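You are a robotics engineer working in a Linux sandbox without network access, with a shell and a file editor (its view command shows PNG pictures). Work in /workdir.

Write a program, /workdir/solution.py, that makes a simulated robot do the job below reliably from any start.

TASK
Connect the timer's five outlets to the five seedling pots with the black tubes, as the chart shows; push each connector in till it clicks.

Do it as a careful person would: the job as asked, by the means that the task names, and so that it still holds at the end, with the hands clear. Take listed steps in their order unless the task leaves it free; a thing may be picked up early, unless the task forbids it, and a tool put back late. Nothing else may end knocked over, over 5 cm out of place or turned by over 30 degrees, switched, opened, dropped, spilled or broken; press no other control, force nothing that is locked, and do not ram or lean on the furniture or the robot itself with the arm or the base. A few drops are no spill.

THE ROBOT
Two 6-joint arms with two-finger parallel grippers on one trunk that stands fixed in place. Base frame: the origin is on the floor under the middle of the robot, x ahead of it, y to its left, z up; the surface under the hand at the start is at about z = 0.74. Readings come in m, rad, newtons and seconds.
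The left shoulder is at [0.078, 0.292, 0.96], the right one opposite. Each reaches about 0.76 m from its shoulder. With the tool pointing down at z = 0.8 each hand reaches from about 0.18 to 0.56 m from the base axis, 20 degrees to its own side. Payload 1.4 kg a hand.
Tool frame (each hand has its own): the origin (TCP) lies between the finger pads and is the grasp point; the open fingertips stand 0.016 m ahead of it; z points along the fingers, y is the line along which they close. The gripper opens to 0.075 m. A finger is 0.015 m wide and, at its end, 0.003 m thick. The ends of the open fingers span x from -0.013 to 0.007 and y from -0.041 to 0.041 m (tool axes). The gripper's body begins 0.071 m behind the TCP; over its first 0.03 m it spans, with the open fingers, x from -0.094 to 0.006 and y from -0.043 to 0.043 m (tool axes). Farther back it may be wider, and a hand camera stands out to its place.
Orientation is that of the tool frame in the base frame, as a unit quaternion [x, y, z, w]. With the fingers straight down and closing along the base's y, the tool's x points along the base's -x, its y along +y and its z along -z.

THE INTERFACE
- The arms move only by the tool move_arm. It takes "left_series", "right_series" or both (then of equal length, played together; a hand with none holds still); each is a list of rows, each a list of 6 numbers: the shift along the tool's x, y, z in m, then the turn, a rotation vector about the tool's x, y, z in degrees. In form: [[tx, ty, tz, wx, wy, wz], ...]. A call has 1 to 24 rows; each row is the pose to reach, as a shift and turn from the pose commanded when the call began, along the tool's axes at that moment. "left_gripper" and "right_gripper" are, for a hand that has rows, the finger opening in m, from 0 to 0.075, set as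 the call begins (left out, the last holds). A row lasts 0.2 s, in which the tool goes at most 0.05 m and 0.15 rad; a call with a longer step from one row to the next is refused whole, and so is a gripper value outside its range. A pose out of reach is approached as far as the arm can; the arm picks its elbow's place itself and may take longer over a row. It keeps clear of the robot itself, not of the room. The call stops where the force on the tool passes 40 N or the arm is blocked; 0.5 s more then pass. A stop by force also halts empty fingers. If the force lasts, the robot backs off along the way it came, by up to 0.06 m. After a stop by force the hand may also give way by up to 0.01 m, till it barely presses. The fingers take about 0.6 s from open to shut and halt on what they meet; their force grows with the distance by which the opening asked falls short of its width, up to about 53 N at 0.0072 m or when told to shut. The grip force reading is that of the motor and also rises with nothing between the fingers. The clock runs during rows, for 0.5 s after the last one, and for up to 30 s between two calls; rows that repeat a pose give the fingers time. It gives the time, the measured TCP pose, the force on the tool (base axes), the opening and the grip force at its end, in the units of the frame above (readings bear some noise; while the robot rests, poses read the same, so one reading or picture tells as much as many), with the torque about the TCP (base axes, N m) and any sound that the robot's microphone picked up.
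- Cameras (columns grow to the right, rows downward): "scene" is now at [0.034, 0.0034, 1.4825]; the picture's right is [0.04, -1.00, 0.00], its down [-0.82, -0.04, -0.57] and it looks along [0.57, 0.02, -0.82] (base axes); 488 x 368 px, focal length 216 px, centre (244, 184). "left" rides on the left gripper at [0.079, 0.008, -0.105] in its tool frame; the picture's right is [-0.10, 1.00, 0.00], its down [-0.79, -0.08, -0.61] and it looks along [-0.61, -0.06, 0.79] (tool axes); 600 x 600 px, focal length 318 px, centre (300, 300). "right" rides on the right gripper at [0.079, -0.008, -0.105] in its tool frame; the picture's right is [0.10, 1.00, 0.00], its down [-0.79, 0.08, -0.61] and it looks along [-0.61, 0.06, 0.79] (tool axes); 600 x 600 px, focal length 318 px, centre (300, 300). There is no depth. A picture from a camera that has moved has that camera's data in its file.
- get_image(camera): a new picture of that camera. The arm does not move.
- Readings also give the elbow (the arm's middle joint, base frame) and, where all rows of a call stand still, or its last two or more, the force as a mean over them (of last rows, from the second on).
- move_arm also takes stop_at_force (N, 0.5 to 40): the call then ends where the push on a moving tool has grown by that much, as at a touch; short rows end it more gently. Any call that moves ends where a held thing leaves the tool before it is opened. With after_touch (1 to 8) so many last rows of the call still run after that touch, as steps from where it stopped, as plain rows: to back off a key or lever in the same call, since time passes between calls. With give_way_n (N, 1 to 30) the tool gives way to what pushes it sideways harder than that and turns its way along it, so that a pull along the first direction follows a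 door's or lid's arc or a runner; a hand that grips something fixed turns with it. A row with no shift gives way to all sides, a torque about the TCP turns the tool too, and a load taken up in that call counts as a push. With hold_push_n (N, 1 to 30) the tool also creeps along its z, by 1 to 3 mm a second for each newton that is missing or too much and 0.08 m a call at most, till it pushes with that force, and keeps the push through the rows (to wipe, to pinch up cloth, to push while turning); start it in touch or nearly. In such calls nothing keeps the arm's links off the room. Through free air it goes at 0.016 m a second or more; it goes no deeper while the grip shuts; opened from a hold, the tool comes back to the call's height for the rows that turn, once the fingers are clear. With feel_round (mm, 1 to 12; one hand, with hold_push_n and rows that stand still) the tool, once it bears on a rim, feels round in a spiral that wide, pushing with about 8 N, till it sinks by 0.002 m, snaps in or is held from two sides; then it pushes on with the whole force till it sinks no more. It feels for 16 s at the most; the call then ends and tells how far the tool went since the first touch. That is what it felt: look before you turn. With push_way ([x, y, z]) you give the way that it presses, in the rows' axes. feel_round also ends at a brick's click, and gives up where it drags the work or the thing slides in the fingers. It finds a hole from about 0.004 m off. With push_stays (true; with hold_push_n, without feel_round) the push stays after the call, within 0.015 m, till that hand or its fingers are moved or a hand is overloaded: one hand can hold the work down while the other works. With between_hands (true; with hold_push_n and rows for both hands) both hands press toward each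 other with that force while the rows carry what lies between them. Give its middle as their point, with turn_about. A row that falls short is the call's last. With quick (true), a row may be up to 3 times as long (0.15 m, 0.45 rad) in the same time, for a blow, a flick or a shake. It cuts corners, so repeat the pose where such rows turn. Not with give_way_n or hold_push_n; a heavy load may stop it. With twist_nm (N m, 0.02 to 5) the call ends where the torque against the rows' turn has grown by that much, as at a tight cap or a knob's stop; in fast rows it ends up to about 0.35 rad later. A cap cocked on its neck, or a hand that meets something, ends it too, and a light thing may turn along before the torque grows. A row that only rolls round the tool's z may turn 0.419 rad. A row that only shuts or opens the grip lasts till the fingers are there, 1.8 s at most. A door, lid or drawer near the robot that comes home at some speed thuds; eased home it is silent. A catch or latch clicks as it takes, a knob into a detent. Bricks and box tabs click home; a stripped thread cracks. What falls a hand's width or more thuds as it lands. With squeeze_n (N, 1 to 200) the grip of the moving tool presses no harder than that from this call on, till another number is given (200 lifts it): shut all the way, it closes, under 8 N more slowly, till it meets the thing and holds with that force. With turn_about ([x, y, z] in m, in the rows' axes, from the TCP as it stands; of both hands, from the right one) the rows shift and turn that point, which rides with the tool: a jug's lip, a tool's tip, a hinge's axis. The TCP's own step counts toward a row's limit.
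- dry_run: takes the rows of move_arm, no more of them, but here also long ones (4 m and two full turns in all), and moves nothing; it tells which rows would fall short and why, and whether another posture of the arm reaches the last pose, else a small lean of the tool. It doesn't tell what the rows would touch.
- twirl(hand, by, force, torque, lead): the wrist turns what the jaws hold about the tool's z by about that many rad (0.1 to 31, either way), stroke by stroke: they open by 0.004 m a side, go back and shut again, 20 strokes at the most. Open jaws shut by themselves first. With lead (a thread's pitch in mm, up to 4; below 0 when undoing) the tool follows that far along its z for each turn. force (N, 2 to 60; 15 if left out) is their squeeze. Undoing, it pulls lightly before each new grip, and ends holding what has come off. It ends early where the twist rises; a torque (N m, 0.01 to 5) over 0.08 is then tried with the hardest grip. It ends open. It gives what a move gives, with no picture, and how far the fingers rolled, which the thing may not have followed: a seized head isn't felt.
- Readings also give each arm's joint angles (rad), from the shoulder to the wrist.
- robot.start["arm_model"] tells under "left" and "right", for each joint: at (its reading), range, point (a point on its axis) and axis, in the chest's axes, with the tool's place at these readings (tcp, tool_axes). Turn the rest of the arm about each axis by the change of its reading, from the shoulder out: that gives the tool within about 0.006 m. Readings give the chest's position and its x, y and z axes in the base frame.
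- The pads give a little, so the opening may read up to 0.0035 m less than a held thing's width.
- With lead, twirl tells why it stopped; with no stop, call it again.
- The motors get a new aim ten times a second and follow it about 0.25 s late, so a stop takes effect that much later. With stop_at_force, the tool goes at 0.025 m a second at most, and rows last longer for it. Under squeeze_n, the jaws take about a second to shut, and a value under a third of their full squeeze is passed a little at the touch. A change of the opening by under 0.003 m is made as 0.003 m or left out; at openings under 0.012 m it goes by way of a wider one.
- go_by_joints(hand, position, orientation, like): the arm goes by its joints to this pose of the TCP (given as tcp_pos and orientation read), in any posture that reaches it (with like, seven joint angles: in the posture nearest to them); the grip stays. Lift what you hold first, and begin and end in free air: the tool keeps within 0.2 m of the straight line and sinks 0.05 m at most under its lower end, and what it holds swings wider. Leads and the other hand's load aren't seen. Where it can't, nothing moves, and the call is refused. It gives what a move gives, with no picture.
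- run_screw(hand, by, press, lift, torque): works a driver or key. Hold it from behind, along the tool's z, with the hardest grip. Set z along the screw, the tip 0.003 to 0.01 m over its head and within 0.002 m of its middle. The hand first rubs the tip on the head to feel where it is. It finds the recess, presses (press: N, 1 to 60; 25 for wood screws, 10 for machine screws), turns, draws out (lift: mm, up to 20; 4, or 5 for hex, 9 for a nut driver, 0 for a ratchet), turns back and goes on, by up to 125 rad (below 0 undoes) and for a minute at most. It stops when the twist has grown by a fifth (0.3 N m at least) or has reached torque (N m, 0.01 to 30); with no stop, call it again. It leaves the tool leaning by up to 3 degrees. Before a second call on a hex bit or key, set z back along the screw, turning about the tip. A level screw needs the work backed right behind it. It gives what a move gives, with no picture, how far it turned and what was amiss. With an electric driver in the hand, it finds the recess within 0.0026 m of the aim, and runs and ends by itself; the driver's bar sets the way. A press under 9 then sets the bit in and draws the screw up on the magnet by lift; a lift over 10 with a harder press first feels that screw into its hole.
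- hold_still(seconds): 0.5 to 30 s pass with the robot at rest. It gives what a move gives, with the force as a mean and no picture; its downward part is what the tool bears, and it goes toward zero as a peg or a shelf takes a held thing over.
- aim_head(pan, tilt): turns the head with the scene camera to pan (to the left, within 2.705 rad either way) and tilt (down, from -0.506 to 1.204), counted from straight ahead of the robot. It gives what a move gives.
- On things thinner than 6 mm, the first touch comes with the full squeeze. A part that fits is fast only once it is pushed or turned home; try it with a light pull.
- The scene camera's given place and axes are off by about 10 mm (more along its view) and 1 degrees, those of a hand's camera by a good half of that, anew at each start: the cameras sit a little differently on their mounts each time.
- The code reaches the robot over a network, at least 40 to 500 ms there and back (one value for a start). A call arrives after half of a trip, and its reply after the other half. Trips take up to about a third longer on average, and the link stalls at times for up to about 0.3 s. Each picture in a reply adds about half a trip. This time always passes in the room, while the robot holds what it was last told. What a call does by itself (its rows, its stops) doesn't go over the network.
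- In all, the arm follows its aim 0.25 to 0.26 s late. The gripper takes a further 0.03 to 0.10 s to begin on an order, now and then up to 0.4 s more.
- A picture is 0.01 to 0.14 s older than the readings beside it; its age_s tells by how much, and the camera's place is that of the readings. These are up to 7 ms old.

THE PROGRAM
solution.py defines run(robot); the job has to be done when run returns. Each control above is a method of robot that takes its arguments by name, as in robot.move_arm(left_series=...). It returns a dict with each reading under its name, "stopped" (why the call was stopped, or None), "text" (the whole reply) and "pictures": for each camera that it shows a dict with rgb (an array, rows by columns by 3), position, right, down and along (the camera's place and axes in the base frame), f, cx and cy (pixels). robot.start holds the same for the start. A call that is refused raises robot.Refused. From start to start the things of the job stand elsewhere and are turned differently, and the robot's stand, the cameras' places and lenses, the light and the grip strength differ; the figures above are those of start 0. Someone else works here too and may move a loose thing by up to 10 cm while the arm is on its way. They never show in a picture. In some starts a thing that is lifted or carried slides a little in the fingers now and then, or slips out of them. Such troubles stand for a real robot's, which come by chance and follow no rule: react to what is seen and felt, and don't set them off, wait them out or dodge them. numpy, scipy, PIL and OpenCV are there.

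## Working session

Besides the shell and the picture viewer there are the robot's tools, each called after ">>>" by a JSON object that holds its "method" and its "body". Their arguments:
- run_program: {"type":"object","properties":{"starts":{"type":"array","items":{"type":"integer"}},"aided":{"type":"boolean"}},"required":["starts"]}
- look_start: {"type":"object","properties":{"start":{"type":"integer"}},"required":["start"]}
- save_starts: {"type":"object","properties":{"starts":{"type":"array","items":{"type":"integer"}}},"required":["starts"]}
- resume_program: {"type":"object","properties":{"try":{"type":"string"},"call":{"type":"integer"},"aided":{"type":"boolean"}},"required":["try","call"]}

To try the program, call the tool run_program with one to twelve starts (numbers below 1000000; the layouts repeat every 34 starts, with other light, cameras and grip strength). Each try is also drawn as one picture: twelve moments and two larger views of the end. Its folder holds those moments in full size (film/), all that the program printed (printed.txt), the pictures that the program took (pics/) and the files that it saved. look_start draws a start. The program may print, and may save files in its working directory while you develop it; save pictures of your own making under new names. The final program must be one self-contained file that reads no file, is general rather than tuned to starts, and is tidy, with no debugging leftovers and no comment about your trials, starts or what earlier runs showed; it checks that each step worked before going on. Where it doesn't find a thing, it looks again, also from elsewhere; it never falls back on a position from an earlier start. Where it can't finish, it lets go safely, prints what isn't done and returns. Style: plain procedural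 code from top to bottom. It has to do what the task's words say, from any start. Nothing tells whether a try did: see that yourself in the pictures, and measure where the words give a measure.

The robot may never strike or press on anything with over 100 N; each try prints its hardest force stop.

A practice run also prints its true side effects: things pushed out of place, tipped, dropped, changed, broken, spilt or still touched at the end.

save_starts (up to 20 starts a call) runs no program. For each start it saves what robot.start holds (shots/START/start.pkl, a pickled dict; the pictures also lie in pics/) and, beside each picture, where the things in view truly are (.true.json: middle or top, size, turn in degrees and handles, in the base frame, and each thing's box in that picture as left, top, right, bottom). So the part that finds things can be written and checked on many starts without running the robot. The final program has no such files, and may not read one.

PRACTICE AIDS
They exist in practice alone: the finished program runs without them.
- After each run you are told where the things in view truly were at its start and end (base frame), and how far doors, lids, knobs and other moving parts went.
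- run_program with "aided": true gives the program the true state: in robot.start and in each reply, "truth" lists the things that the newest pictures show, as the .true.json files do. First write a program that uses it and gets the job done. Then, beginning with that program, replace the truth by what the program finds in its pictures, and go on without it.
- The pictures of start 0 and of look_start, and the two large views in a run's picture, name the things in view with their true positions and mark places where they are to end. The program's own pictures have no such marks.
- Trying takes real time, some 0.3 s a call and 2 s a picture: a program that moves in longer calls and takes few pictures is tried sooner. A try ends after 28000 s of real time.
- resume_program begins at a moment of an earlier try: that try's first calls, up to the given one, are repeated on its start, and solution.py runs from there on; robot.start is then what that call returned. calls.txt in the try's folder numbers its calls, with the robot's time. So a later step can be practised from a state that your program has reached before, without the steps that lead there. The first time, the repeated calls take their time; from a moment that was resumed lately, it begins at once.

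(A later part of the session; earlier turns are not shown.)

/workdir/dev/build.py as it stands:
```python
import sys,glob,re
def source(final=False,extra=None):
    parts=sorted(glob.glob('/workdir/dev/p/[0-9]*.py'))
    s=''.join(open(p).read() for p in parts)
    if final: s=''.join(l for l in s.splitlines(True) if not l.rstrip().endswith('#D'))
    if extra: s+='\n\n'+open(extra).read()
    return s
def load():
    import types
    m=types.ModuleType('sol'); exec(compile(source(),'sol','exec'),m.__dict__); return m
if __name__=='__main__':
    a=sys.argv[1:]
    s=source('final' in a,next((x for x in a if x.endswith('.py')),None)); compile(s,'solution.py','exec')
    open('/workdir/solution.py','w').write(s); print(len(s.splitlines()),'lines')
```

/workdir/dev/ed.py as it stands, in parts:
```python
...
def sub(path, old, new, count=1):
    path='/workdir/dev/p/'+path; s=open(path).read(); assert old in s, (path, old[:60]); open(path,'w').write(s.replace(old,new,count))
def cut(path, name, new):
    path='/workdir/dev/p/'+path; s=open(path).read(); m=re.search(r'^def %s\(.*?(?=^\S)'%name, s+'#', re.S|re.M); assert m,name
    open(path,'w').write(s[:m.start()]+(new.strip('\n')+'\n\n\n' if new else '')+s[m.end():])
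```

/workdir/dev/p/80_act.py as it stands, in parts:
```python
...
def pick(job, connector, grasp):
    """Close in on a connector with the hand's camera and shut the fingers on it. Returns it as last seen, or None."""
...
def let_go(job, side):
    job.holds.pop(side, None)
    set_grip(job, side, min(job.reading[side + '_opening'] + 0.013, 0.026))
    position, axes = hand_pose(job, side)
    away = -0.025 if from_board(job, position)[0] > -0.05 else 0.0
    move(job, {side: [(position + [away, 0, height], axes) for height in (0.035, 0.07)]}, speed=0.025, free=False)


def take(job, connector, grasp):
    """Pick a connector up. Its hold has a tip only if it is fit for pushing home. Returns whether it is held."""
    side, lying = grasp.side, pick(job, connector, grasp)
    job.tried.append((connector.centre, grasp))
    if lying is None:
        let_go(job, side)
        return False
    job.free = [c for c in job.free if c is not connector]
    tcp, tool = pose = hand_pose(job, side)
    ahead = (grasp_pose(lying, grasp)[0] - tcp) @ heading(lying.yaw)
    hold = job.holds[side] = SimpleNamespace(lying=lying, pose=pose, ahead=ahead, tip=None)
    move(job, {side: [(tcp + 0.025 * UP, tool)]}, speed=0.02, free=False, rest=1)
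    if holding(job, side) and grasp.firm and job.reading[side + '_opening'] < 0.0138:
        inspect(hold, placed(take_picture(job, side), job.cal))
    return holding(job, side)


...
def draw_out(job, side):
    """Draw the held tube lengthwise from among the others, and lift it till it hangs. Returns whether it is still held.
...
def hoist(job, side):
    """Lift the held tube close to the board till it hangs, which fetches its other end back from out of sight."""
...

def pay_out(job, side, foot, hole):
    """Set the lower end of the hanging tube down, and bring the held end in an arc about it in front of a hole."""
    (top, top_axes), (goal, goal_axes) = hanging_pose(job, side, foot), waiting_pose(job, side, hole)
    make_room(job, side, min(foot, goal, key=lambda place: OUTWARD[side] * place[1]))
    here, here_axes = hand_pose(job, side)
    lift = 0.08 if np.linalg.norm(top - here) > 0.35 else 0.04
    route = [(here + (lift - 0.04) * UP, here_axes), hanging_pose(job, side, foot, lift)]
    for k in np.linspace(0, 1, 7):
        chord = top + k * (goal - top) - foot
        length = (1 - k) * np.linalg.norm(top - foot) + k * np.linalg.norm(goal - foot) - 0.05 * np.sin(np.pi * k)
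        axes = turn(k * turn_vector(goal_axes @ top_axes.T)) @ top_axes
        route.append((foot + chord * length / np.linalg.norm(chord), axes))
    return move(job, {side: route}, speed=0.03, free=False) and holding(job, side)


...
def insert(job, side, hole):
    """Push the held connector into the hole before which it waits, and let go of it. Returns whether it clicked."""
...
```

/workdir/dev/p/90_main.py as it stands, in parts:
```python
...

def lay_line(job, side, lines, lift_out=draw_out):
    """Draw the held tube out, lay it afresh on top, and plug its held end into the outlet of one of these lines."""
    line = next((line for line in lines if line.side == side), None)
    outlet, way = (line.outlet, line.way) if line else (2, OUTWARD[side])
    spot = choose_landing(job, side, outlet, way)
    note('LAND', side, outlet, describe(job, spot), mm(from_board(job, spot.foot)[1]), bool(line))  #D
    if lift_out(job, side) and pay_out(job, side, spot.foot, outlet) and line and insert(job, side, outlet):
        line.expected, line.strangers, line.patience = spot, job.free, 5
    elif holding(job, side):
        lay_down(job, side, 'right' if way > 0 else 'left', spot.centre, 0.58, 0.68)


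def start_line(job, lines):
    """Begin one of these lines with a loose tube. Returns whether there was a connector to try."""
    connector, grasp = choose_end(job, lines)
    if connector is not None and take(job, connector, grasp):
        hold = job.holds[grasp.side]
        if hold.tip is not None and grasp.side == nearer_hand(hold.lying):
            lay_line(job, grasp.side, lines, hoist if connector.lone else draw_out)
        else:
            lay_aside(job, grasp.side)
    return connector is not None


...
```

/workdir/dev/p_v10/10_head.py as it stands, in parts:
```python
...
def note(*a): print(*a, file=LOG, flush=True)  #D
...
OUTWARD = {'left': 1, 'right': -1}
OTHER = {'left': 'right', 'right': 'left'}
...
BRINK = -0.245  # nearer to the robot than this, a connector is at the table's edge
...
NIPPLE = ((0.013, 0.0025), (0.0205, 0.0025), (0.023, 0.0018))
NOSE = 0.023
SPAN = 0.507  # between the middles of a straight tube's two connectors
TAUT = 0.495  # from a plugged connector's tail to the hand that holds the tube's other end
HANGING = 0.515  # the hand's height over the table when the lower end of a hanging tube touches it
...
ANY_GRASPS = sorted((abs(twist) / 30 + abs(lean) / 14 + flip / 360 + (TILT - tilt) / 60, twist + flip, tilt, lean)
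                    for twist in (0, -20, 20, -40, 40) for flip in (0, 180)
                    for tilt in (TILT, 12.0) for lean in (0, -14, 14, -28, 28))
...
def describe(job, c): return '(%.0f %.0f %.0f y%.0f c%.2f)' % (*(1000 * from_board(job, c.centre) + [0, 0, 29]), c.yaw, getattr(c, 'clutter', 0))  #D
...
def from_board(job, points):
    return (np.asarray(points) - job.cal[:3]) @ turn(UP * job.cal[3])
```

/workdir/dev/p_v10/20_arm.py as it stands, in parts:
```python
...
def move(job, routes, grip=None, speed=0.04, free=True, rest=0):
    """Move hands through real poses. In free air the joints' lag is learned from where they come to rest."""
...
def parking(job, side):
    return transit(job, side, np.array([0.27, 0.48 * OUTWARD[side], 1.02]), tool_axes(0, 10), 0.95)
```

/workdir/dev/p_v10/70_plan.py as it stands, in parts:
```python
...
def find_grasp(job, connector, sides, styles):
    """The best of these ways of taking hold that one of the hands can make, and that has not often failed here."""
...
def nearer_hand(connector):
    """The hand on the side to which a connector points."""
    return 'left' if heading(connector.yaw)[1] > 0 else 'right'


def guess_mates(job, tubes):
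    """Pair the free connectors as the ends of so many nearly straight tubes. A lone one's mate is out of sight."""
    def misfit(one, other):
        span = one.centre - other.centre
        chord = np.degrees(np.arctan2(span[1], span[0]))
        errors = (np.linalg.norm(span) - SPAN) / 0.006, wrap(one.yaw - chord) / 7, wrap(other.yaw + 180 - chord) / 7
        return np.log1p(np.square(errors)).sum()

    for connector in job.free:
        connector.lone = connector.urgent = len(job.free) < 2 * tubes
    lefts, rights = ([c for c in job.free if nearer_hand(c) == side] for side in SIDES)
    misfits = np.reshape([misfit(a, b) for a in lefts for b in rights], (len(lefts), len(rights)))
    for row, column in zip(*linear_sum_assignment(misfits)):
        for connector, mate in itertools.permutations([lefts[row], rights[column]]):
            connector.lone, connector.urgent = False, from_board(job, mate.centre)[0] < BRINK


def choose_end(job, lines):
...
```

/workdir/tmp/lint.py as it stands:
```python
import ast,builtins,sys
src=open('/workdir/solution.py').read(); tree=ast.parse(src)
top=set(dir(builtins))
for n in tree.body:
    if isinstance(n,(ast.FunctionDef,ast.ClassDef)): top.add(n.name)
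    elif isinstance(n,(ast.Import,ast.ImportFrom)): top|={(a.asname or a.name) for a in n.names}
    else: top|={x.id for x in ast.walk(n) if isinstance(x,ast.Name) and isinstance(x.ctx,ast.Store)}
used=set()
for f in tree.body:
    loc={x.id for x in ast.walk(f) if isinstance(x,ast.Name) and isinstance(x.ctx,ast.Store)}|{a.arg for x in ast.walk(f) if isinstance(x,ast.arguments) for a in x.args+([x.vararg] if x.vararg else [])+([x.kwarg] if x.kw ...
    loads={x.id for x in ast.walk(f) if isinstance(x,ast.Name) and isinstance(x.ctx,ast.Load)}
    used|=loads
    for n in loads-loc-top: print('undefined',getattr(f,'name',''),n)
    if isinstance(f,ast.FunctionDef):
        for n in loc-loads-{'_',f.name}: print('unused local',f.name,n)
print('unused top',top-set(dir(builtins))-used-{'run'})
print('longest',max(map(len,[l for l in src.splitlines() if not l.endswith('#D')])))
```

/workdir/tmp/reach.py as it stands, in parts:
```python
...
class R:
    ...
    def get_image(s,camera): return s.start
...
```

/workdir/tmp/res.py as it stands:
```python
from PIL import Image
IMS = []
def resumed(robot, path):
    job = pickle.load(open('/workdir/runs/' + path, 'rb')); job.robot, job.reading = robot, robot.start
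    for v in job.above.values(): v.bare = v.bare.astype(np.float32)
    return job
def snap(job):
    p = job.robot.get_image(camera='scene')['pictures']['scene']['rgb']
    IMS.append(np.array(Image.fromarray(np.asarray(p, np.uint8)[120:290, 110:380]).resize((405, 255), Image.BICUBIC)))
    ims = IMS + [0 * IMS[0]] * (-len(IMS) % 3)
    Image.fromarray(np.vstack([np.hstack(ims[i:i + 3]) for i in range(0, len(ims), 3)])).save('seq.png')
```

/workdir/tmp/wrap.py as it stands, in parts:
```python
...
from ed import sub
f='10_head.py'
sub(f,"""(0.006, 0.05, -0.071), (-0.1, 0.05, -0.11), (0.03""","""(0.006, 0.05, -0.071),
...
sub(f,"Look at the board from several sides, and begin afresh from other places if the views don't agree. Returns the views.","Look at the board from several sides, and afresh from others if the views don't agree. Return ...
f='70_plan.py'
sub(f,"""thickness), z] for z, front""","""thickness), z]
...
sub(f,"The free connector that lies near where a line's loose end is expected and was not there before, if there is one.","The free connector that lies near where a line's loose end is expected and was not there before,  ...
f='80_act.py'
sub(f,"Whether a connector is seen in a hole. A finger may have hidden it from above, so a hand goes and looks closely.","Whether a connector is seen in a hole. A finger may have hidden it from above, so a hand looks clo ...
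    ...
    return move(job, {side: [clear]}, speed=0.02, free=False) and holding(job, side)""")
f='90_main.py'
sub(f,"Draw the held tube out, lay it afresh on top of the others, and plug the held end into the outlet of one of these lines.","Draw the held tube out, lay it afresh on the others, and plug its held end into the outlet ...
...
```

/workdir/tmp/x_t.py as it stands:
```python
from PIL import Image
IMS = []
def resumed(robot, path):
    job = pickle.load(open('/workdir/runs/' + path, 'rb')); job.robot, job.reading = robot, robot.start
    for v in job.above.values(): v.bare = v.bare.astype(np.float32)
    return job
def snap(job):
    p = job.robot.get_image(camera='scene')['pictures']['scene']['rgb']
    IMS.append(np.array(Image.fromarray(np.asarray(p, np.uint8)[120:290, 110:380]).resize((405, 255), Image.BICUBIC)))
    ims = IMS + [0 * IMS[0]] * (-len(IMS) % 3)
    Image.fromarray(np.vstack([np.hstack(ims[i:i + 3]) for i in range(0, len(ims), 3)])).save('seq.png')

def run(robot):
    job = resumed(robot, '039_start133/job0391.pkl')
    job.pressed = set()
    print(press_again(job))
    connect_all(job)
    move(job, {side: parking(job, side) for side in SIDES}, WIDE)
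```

View /workdir/tmp/a.png

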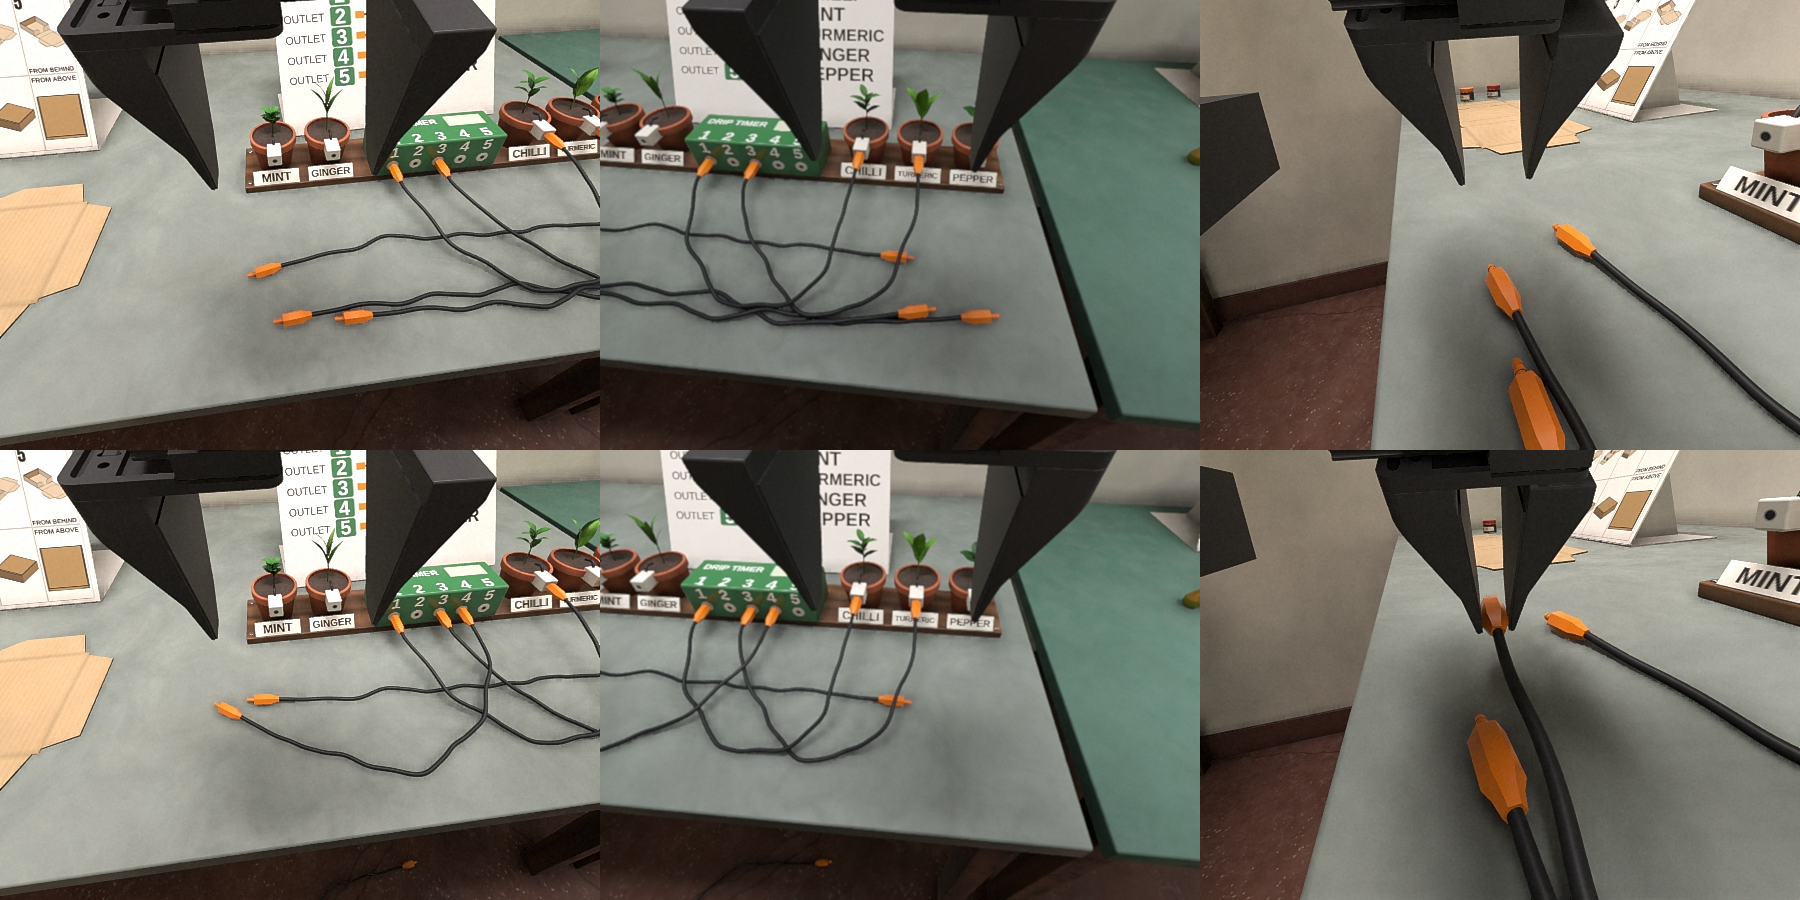

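```bash
cd /workdir && cat tmp/res.py - > tmp/x_t.py <<'EOF'
def run(robot):
    job = SimpleNamespace(robot=robot)
    snap(job)
    robot.get_image(camera='left'); robot.get_image(camera='right')
    robot.hold_still(seconds=2.0)
    snap(job)
EOF
python3 dev/build.py tmp/x_t.py
```

```text
1509 lines
```

>>> {"method": "resume_program", "body": {"try": "044_start230", "call": 182}}

```text
start 230: the program ran to its end; ended at 400 s after 5 calls; force stops 0; side effects: drip tube2 a is still touched; picture: runs/045_start230/film.png
truly, at the start (base frame, m): drip tube middle [0.316, -0.036, 0.744]; tube connector middle [0.305, 0.218, 0.746], turned 4.0 degrees; tube connector middle [0.318, -0.289, 0.746], turned -177.0 degrees; drip tube middle [0.325, 0.032, 0.744]; tube connector middle [0.312, 0.285, 0.746], turned 3.0 degrees; tube connector middle [0.339, -0.22, 0.747], turned -172.0 degrees; drip tube middle [0.37, 0.004, 0.743]; tube connector middle [0.375, 0.258, 0.746], turned -1.0 degrees; tube connector middle [0.365, -0.25, 0.746], turned 179.0 degrees; drip tube middle [0.42, 0.052, 0.743]; tube connector middle [0.423, 0.306, 0.746], turned -1.0 degrees; tube connector middle [0.417, -0.202, 0.746], turned 179.0 degrees; drip tube middle [0.465, -0.033, 0.743]; tube connector middle [0.474, 0.221, 0.746], turned -2.0 degrees; tube connector middle [0.456, -0.286, 0.746], turned 178.0 degrees; brown sampler box lid flap middle [0.445, 0.563, 0.741], turned to 0.0 degrees (shut 90.0, open 0.0)
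truly, at the end (base frame, m): drip tube middle [0.354, 0.32, 0.744]; tube connector middle [0.246, 0.529, 0.746], turned 53.0 degrees; tube connector middle [0.361, 0.073, 0.746], turned 178.0 degrees; drip tube middle [0.409, 0.499, 0.788]; tube connector middle [0.45, 0.734, 0.874], turned -8.0 degrees; tube connector middle [0.384, 0.255, 0.751], turned -173.0 degrees; drip tube middle [0.373, -0.1, 0.765]; tube connector middle [0.492, -0.21, 0.808], turned -90.0 degrees; tube connector middle [0.49, 0.039, 0.776], turned -88.0 degrees; drip tube middle [0.371, -0.021, 0.767]; tube connector middle [0.49, 0.112, 0.776], turned -90.0 degrees; tube connector middle [0.492, -0.125, 0.808], turned -90.0 degrees; drip tube middle [0.391, 0.063, 0.743]; tube connector middle [0.397, 0.317, 0.746], turned -3.0 degrees; tube connector middle [0.382, -0.191, 0.746], turned 178.0 degrees; brown sampler box back wall middle [0.445, 0.77, 0.741], turned to 0.0 degrees (shut 90.0, open 0.0)
truly, parts that move: brown sampler box lid flap turns from 90 (shut) to 0 (open) degrees: 0 at the start, 0 to 0 on the way, -0 at the end; brown sampler box back wall turns from 90 (shut) to 0 (open) degrees: -0 at the start, -0 to -0 on the way, 0 at the end; brown sampler box lid turns from 90 (shut) to 0 (open) degrees: 0 at the start, 0 to 0 on the way, 0 at the end
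```

```bash
cd /workdir && ls runs/045_start230 runs/045_start230/pics runs/045_start230/film | head -60 | tr '\n' ' '; python3 - <<'EOF'
from PIL import Image
import glob
d='runs/045_start230/pics/'
fs=sorted(glob.glob(d+'*.png')); print(fs)
sc=[f for f in fs if 'scene' in f][-1]; l=[f for f in fs if 'left' in f][-1]; r=[f for f in fs if 'right' in f][-1]
sh=Image.new('RGB',(1576,736))
sh.paste(Image.open(sc).resize((976,736),Image.BICUBIC),(0,0)); sh.paste(Image.open(l).rotate(180),(976,0))
sh.save('tmp/a.png')
EOF
```

```text
runs/045_start230: calls.txt film film.png log.txt pics printed.txt seq.png solution.py  runs/045_start230/film: 00_0s.png 01_28s.png 02_49s.png 03_74s.png 04_98s.png 05_128s.png 06_154s.png 07_199s.png 08_250s.png 09_310s.png 10_364s.png 11_400s.png  runs/045_start230/pics: 222_scene.json 222_scene.png 223_left.json 223_left.png 224_right.json 224_right.png 226_scene.json 226_scene.png ['runs/045_start230/pics/222_scene.png', 'runs/045_start230/pics/223_left.png', 'runs/045_start230/pics/224_right.png', 'runs/045_start230/pics/226_scene.png']
```

View /workdir/tmp/a.png

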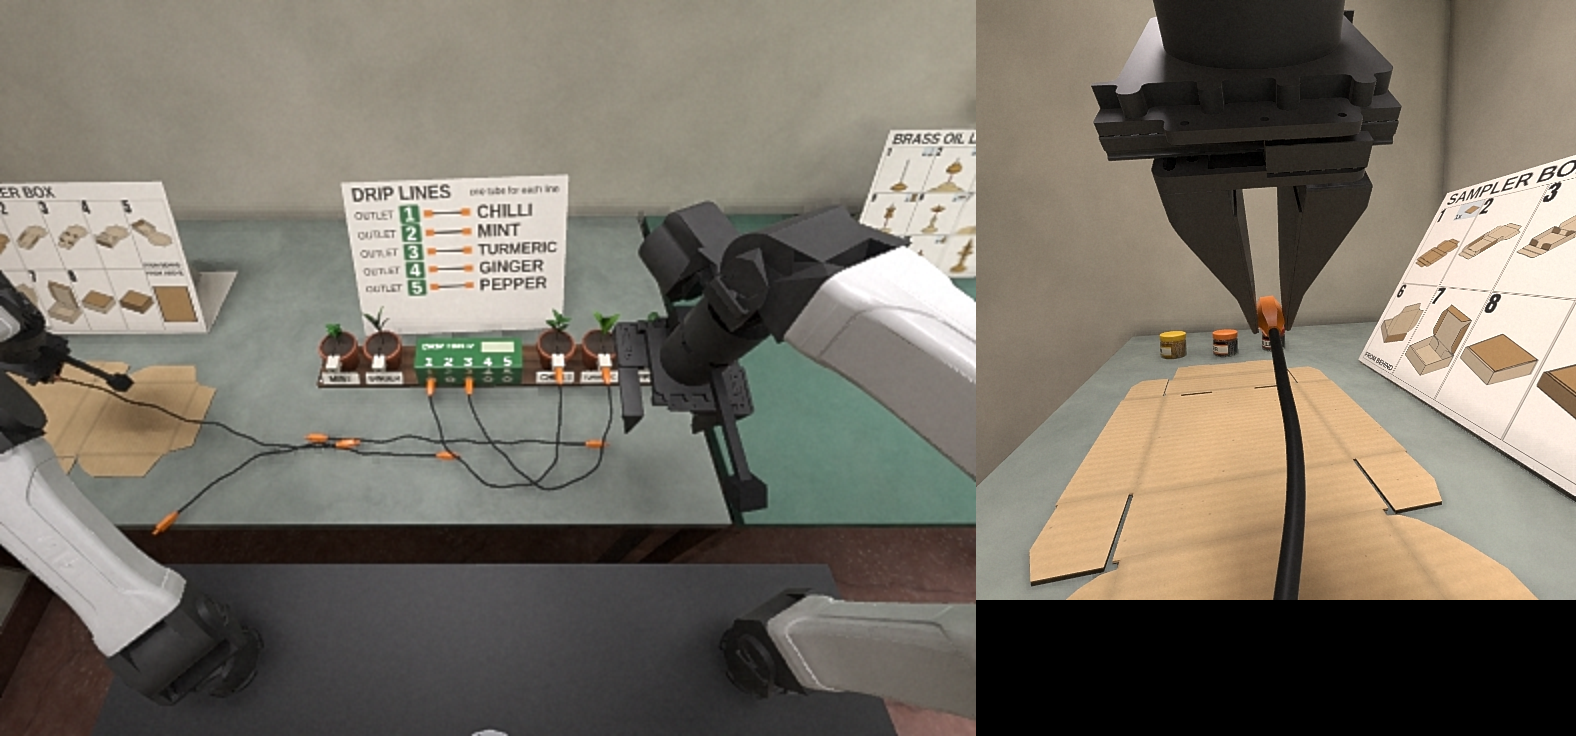

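```bash
cd /workdir && python3 dev/build.py >/dev/null && cat > tmp/drag.py <<'EOF'
import re,glob,sys,numpy as np
def parse(line): return [tuple(map(float,m)) for m in re.findall(r'\((-?\d+) (-?\d+) -?\d+ y(-?\d+) c([-\d.]+)\)',line)]
rows=[]
for f in sorted(glob.glob('runs/03[3-9]_*/log.txt')+glob.glob('runs/043_*/log.txt')):
    txt=open(f).read(); run=f.split('/')[1]; lay=int(run.split('start')[1])%34
    rounds=re.split(r'(?m)^(?=SURVEY)',txt)[1:]
    for a,b in zip(rounds,rounds[1:]):
        if 'LAND' not in a or 'HOIST' in a or 'UNPLUG' in a: continue
        before,after=parse(a.split('\n')[0]),parse(b.split('\n')[0])
        pk=re.search(r'^PICK.*',a,re.M).group(0); p=parse(pk)[0]; side=1 if 'left' in pk else -1
        moved=[c for c in before if min([999]+[np.hypot(c[0]-d[0],c[1]-d[1]) for d in after])>60 and c!=p]
        new=[c for c in after if min([999]+[np.hypot(c[0]-d[0],c[1]-d[1]) for d in before])>60]
        h=np.array([np.cos(np.radians(p[2])),np.sin(np.radians(p[2]))])
        lead=[c for c in moved if np.sin(np.radians(c[2]))*side>0]
        if lead:
            for c in lead:
                d=np.array(c[:2])-p[:2]; lat=d[0]-h[0]/h[1]*d[1]
                print('%-14s L%-2d %s held(%d %d y%d) other(%d %d y%d c%.2f) behind %d lat %+d dx %+d -> n%d/%d %s'%(run,lay,'L' if side>0 else 'R',*p[:3],*c,-side*d[1],lat,d[0],len(before),len(after),' '.join('(%d %d y%d)'%n[:3] for n in new)))
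EOF
python3 tmp/drag.py | cut -c1-200
```

```text
033_start60    L26 L held(-193 244 y93) other(-200 177 y95 c0.55) behind 67 lat -10 dx -7 -> n10/7 (-110 -354 y-76)
035_start58    L24 R held(-132 -474 y-73) other(-130 -28 y-50 c0.52) behind 446 lat +138 dx +2 -> n2/2 (-89 -303 y2) (-70 90 y68)
036_start60    L26 L held(-193 244 y93) other(-200 177 y95 c0.51) behind 67 lat -10 dx -7 -> n10/9 (-180 31 y-98) (-144 536 y91)
036_start64    L30 L held(-65 145 y97) other(-23 302 y85 c0.06) behind -157 lat +61 dx +42 -> n6/5 (-30 368 y72) (-32 -132 y-84)
037_start69    L1  L held(-156 180 y93) other(-181 118 y104 c0.04) behind 62 lat -28 dx -25 -> n8/7 (-206 -71 y-108) (-141 297 y59) (-197 -6 y-100) (-86 421 y66) (-110 494 y91)
037_start69    L1  L held(-156 180 y93) other(-147 46 y77 c0.80) behind 134 lat +1 dx +9 -> n8/7 (-206 -71 y-108) (-141 297 y59) (-197 -6 y-100) (-86 421 y66) (-110 494 y91)
037_start87    L19 R held(-90 111 y-54) other(-7 175 y-98 c0.69) behind 64 lat +129 dx +83 -> n2/2 (-199 -275 y-97) (-102 219 y79)
037_start94    L26 L held(-193 244 y93) other(-200 177 y95 c0.60) behind 67 lat -10 dx -7 -> n10/9 (-181 28 y-98) (-147 532 y91)
037_start95    L27 L held(-134 262 y95) other(-169 98 y100 c0.06) behind 164 lat -49 dx -35 -> n6/5 (-101 166 y91) (-88 -341 y-86)
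038_start105   L3  L held(-68 307 y85) other(-88 217 y84 c0.73) behind 90 lat -12 dx -20 -> n10/9 
038_start108   L6  L held(-120 255 y78) other(-190 166 y79 c0.13) behind 89 lat -51 dx -70 -> n6/5 (-108 418 y64)
038_start112   L10 L held(-113 322 y98) other(-60 203 y91 c0.11) behind 119 lat +36 dx +53 -> n10/9 (-96 -135 y-95) (-47 369 y82)
039_start121   L19 R held(-116 105 y-74) other(-3 143 y-103 c0.98) behind 38 lat +123 dx +113 -> n2/1 (-108 -357 y-35)
039_start122   L20 L held(-157 255 y94) other(-213 123 y95 c0.06) behind 132 lat -65 dx -56 -> n8/7 (-184 354 y57)
039_start128   L26 L held(-193 244 y93) other(-200 177 y96 c0.49) behind 67 lat -10 dx -7 -> n8/7 (-170 32 y-85) (-146 539 y91)
039_start133   L31 L held(-46 296 y74) other(-64 138 y86 c0.69) behind 158 lat +27 dx -18 -> n10/9 (-129 339 y73) (-97 -77 y-94) (-69 427 y71)
043_start153   L17 L held(-69 270 y76) other(-122 223 y90 c0.14) behind 47 lat -41 dx -53 -> n10/9 (-89 333 y106)
043_start153   L17 R held(-173 -306 y-60) other(-124 -386 y-98 c0.07) behind -80 lat +2 dx +49 -> n6/3 (-187 287 y82)
043_start153   L17 R held(-173 -306 y-60) other(-97 -361 y-82 c0.05) behind -55 lat +44 dx +76 -> n6/3 (-187 287 y82)
043_start153   L17 R held(-96 -362 y-82) other(-204 128 y-80 c0.79) behind 490 lat -39 dx -108 -> n6/5 
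043_start156   L20 L held(-157 256 y93) other(-214 122 y95 c0.18) behind 134 lat -64 dx -57 -> n8/7 (-130 -231 y-88) (-164 379 y60)
043_start156   L20 R held(-194 -352 y-97) other(-130 -231 y-88 c0.10) behind 121 lat +49 dx +64 -> n4/3 (-109 -341 y-47) (-82 -377 y-78)
043_start161   L25 L held(-40 335 y84) other(-98 216 y93 c0.07) behind 119 lat -45 dx -58 -> n10/9 (-104 339 y-78) (-117 355 y86)
```

```bash
cd /workdir && cp -r dev/p dev/p_v11 && python3 - <<'EOF'
import sys; sys.path.insert(0,'dev')
from ed import sub, cut
f='70_plan.py'
sub(f,"""        connector.lone = connector.urgent = len(job.free) < 2 * tubes
""","""        connector.lone = connector.urgent = len(job.free) < 2 * tubes
        connector.mate = None
""")
sub(f,"""            connector.lone, connector.urgent = False, from_board(job, mate.centre)[0] < BRINK

""","""            connector.mate, connector.lone, connector.urgent = mate, False, from_board(job, mate.centre)[0] < BRINK


def endangered(job, connector):
    \"\"\"The far end of a tube that could be dragged off the table when this connector's tube is drawn out, if any.

    Such a tube crosses it or runs close beside it, and leads on the side of the table's edge. It has to lie somewhat
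    ahead or behind, or else the far ends of the two could be mixed up.
    \"\"\"
    def gap(other):
        one, span = connector.centre, connector.mate.centre - connector.centre
        return other.centre[0] - one[0] - span[0] * (other.centre[1] - one[1]) / span[1]

    if connector.mate is None or abs(connector.mate.centre[1] - connector.centre[1]) < SPAN / 2:
        return None
    near = [c for c in job.free if c.mate and nearer_hand(c) == nearer_hand(connector)
            and from_board(job, c.centre)[0] < BRINK + 0.07 and abs(c.centre[1] - connector.centre[1]) > 0.025
            and gap(c) < 0.005 and max(gap(c), gap(c.mate)) > -0.02]
    return max(near, key=gap).mate if near else None

""")
f='80_act.py'
sub(f,"""def pay_out(""","""def lift_out(job, side, connector):
    \"\"\"Get a connector's tube clear of the others. The other hand meanwhile holds fast a tube that might come along.\"\"\"
    if connector.lone:
        return hoist(job, side)
    neighbour, helper = endangered(job, connector), OTHER[side]
    grasp = neighbour and find_grasp(job, neighbour, [helper], ANY_GRASPS)
    if neighbour: note('   PIN', describe(job, neighbour), bool(grasp))  #D
    if not grasp:
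        return draw_out(job, side)
    if pick(job, neighbour, grasp) is None or job.reading[helper + '_opening'] > WIDEST:
        let_go(job, helper)
    drawn = draw_out(job, side)
    let_go(job, helper)
    move(job, {helper: parking(job, helper)})
    return drawn


def pay_out(""")
sub(f,"job.reading[side + '_opening'] < 0.0138:","job.reading[side + '_opening'] < WIDEST:")
sub('10_head.py',"NOSE = 0.023\n","NOSE = 0.023\nWIDEST = 0.0138  # fingers that stand wider than this hold more than a connector\n")
f='90_main.py'
sub(f,"def lay_line(job, side, lines, lift_out=draw_out):","def lay_line(job, side, lines, connector=None):")
sub(f,"    if lift_out(job, side) and pay_out(","    lifted = lift_out(job, side, connector) if connector else draw_out(job, side)\n    if lifted and pay_out(")
sub(f,"lines, hoist if connector.lone else draw_out)","lines, connector)")
EOF
python3 dev/build.py && python3 tmp/lint.py; cat > tmp/trig.py <<'EOF'
import sys,glob,re,pickle,numpy as np; sys.path.insert(0,'dev')
import build; S=build.load()
n=0;tr=0
for d in sorted(glob.glob('runs/03[89]_*')+glob.glob('runs/043_*')+['runs/037_start69']):
    txt=open(d+'/log.txt').read()
    for a in re.split(r'(?m)^(?=SURVEY)',txt)[1:]:
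        if 'LAND' not in a or 'HOIST' in a or 'UNPLUG' in a: continue
        m=re.search(r'^PICK \((-?\d+) (-?\d+) .* (left|right) .*call (\d+)',a,re.M)
        job=pickle.load(open('%s/job%04d.pkl'%(d,int(m[4])),'rb'))
        c=min(job.free,key=lambda c:np.linalg.norm(S.from_board(job,c.centre)[:2]*1000-[int(m[1]),int(m[2])]))
        S.guess_mates(job,5-len(job.plugged)//2); job.free=[o for o in job.free if o is not c]; n+=1
        e=S.endangered(job,c)
        if e:
            g=S.find_grasp(job,e,[S.OTHER[m[3]]],S.ANY_GRASPS); tr+=1
            print(d[5:],'L%d'%(int(d.split('start')[1])%34),'#'+m[4],'held',S.describe(job,c),S.describe(job,c.mate),'| pin',S.describe(job,e),'lead',S.describe(job,e.mate),g and (g.twist,g.tilt,g.lean))
print(n,tr)
EOF
python3 tmp/trig.py | sed 's/ 0 y/ y/g'
```

```text
1528 lines
unused local run None
unused top set()
longest 120
037_start69 L1 #235 held (-156 180 -0 y93 c0.07) (-192 -324 -0 y-106 c0.33) | pin (-173 -384 -0 y-80 c0.04) lead (-181 118 -0 y104 c0.04) (0, 36.0, 0)
038_start105 L3 #28 held (-68 307 -0 y85 c0.16) (-143 -190 -0 y-106 c0.18) | pin (-139 -321 -0 y-82 c0.08) lead (-193 183 -0 y97 c0.04) (0, 36.0, 0)
038_start108 L6 #161 held (-120 255 -0 y78 c0.10) (-207 -241 -0 y-84 c0.02) | pin (-161 -334 -0 y-73 c0.05) lead (-190 166 -0 y79 c0.13) (0, 36.0, 0)
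038_start110 L8 #106 held (-117 338 -0 y93 c0.10) (-214 -152 -0 y-99 c0.37) | pin (-225 -296 -0 y-92 c0.03) lead (-219 211 -0 y88 c0.05) (0, 36.0, 0)
038_start110 L8 #171 held (-218 212 -0 y87 c0.03) (-225 -296 -0 y-92 c0.02) | pin (-101 -311 -0 y-91 c0.10) lead (-240 161 -0 y118 c0.23) (0, 36.0, 0)
038_start115 L13 #28 held (-88 310 -0 y84 c0.11) (-188 -183 -0 y-90 c0.06) | pin (-205 -379 -0 y-87 c0.03) lead (-226 128 -0 y92 c0.03) (0, 36.0, 0)
038_start117 L15 #234 held (-111 -164 -0 y-87 c0.10) (-129 343 -0 y90 c0.18) | pin (-101 161 -0 y76 c0.19) lead (-190 -337 -0 y-98 c0.07) (0, 12.0, 0)
038_start118 L16 #28 held (-44 267 -0 y82 c0.14) (-138 -227 -0 y-96 c0.17) | pin (-167 -382 -0 y-88 c0.07) lead (-180 124 -0 y90 c0.06) (0, 36.0, 0)
039_start103 L1 #247 held (-169 -379 -0 y-78 c0.02) (-225 126 -0 y99 c0.34) | pin (-145 188 -0 y77 c0.06) lead (-190 -316 -0 y-96 c0.20) (0, 36.0, 0)
039_start122 L20 #86 held (-157 255 -0 y94 c0.07) (-198 -248 -0 y-96 c0.34) | pin (-121 -375 -0 y-78 c0.09) lead (-213 123 -0 y95 c0.06) (0, 36.0, 0)
039_start126 L24 #165 held (-135 299 -0 y89 c0.08) (-159 -202 -0 y-81 c0.25) | pin (-161 -376 -0 y-81 c0.03) lead (-216 127 -0 y89 c0.04) (0, 12.0, 0)
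039_start126 L24 #226 held (-130 223 -0 y71 c0.13) (-243 -271 -0 y-97 c0.02) | pin (-161 -376 -0 y-81 c0.04) lead (-216 127 -0 y89 c0.20) (0, 12.0, 0)
039_start128 L26 #112 held (-193 244 -0 y93 c0.05) (-165 -260 -0 y-81 c0.07) | pin (-187 -329 -0 y-86 c0.03) lead (-200 177 -0 y96 c0.49) (0, 36.0, 0)
039_start128 L26 #245 held (-144 -282 -0 y-71 c0.07) (-190 216 -0 y74 c0.24) | pin (-144 538 -0 y87 c0.52) lead (-216 37 -0 y-84 c0.60) (0, 36.0, 0)
039_start130 L28 #28 held (-57 350 -0 y80 c0.05) (-187 -140 -0 y-104 c0.53) | pin (-216 -376 -0 y-89 c0.02) lead (-212 130 -0 y90 c0.02) (0, 36.0, 0)
043_start138 L2 #123 held (-103 473 -0 y71 c0.14) (-189 -12 -0 y-68 c0.11) | pin (-233 -326 -0 y-92 c0.02) lead (-219 180 -0 y81 c0.50) (0, 36.0, 0)
043_start150 L14 #239 held (-90 -236 -0 y-87 c0.22) (-108 260 -0 y87 c0.29) | pin (-127 296 -0 y81 c0.10) lead (-183 -206 -0 y-86 c0.06) (0, 36.0, 0)
043_start156 L20 #86 held (-157 256 -0 y93 c0.09) (-198 -248 -0 y-96 c0.26) | pin (-121 -375 -0 y-78 c0.05) lead (-214 122 -0 y95 c0.18) (0, 36.0, 0)
043_start158 L22 #28 held (-41 348 -0 y75 c0.13) (-164 -144 -0 y-102 c0.07) | pin (-201 -378 -0 y-86 c0.03) lead (-234 128 -0 y93 c0.03) (0, 36.0, 0)
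043_start162 L26 #90 held (-192 245 -0 y94 c0.06) (-167 -259 -0 y-78 c0.08) | pin (-187 -329 -0 y-88 c0.05) lead (-199 177 -0 y93 c0.74) (0, 36.0, 0)
043_start163 L27 #102 held (-170 302 -0 y85 c0.05) (-220 -204 -0 y-96 c0.36) | pin (-82 -402 -0 y-79 c0.06) lead (-185 95 -0 y108 c0.32) (0, 12.0, 0)
043_start165 L29 #226 held (-143 271 -0 y61 c0.08) (-188 -220 -0 y-89 c0.52) | pin (-187 -376 -0 y-85 c0.04) lead (-212 131 -0 y91 c0.39) (0, 36.0, 0)
207 22
```

```bash
cd /workdir && python3 - <<'EOF'
import sys; sys.path.insert(0,'dev')
from ed import sub, cut
cut('70_plan.py','endangered','''
def endangered(job, connector):
    """The far end of a tube that could be pushed off the table when this connector's tube is drawn out, if any.

    Such a tube crosses it or runs close beside it, and leads on the side of the table's edge. It has to lie somewhat
    ahead or behind, or else the far ends of the two could be mixed up.
    """
    def chord(end):
        ends = np.array([end.centre, end.mate.centre])
        return ends[np.argsort(ends[:, 1])].T

    found, side = [], nearer_hand(connector)
    for other in job.free if connector.mate else ():
        if other.mate and nearer_hand(other) == side and from_board(job, other.centre)[0] < BRINK + 0.07:
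            (own_x, own_y, _), (x, y, _) = chord(connector), chord(other)
            shared = np.array([max(own_y[0], y[0]), min(own_y[1], y[1])])[::-OUTWARD[side]]
            gaps = np.interp(shared, y, x) - np.interp(shared, own_y, own_x)
            if gaps[0] < 0.005 and gaps.max() > -0.02 and 0.025 < np.abs(own_y - y).max() < SPAN / 3:
                found.append((gaps[0], other.mate))
    return max(found, key=lambda entry: entry[0])[1] if found else None
''')
EOF
python3 tmp/trig.py | sed 's/ -0 y/ y/g'
```

```text
037_start69 L1 #235 held (-156 180 y93 c0.07) (-192 -324 y-106 c0.33) | pin (-173 -384 y-80 c0.04) lead (-181 118 y104 c0.04) (0, 36.0, 0)
038_start105 L3 #28 held (-68 307 y85 c0.16) (-143 -190 y-106 c0.18) | pin (-139 -321 y-82 c0.08) lead (-193 183 y97 c0.04) (0, 36.0, 0)
038_start108 L6 #161 held (-120 255 y78 c0.10) (-207 -241 y-84 c0.02) | pin (-161 -334 y-73 c0.05) lead (-190 166 y79 c0.13) (0, 36.0, 0)
038_start110 L8 #106 held (-117 338 y93 c0.10) (-214 -152 y-99 c0.37) | pin (-225 -296 y-92 c0.03) lead (-219 211 y88 c0.05) (0, 36.0, 0)
038_start110 L8 #171 held (-218 212 y87 c0.03) (-225 -296 y-92 c0.02) | pin (-101 -311 y-91 c0.10) lead (-240 161 y118 c0.23) (0, 36.0, 0)
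039_start103 L1 #247 held (-169 -379 y-78 c0.02) (-225 126 y99 c0.34) | pin (-145 188 y77 c0.06) lead (-190 -316 y-96 c0.20) (0, 36.0, 0)
039_start122 L20 #86 held (-157 255 y94 c0.07) (-198 -248 y-96 c0.34) | pin (-121 -375 y-78 c0.09) lead (-213 123 y95 c0.06) (0, 36.0, 0)
039_start126 L24 #226 held (-130 223 y71 c0.13) (-243 -271 y-97 c0.02) | pin (-161 -376 y-81 c0.04) lead (-216 127 y89 c0.20) (0, 12.0, 0)
039_start128 L26 #112 held (-193 244 y93 c0.05) (-165 -260 y-81 c0.07) | pin (-187 -329 y-86 c0.03) lead (-200 177 y96 c0.49) (0, 36.0, 0)
043_start156 L20 #86 held (-157 256 y93 c0.09) (-198 -248 y-96 c0.26) | pin (-121 -375 y-78 c0.05) lead (-214 122 y95 c0.18) (0, 36.0, 0)
043_start162 L26 #90 held (-192 245 y94 c0.06) (-167 -259 y-78 c0.08) | pin (-187 -329 y-88 c0.05) lead (-199 177 y93 c0.74) (0, 36.0, 0)
043_start165 L29 #226 held (-143 271 y61 c0.08) (-188 -220 y-89 c0.52) | pin (-187 -376 y-85 c0.04) lead (-212 131 y91 c0.39) (0, 36.0, 0)
207 12
```

```bash
cd /workdir && python3 dev/build.py final && python3 tmp/lint.py && python3 dev/build.py && rm -rf runs/0[0-2]*/view*.pkl
```

```text
1473 lines
unused top set()
longest 120
1531 lines
```

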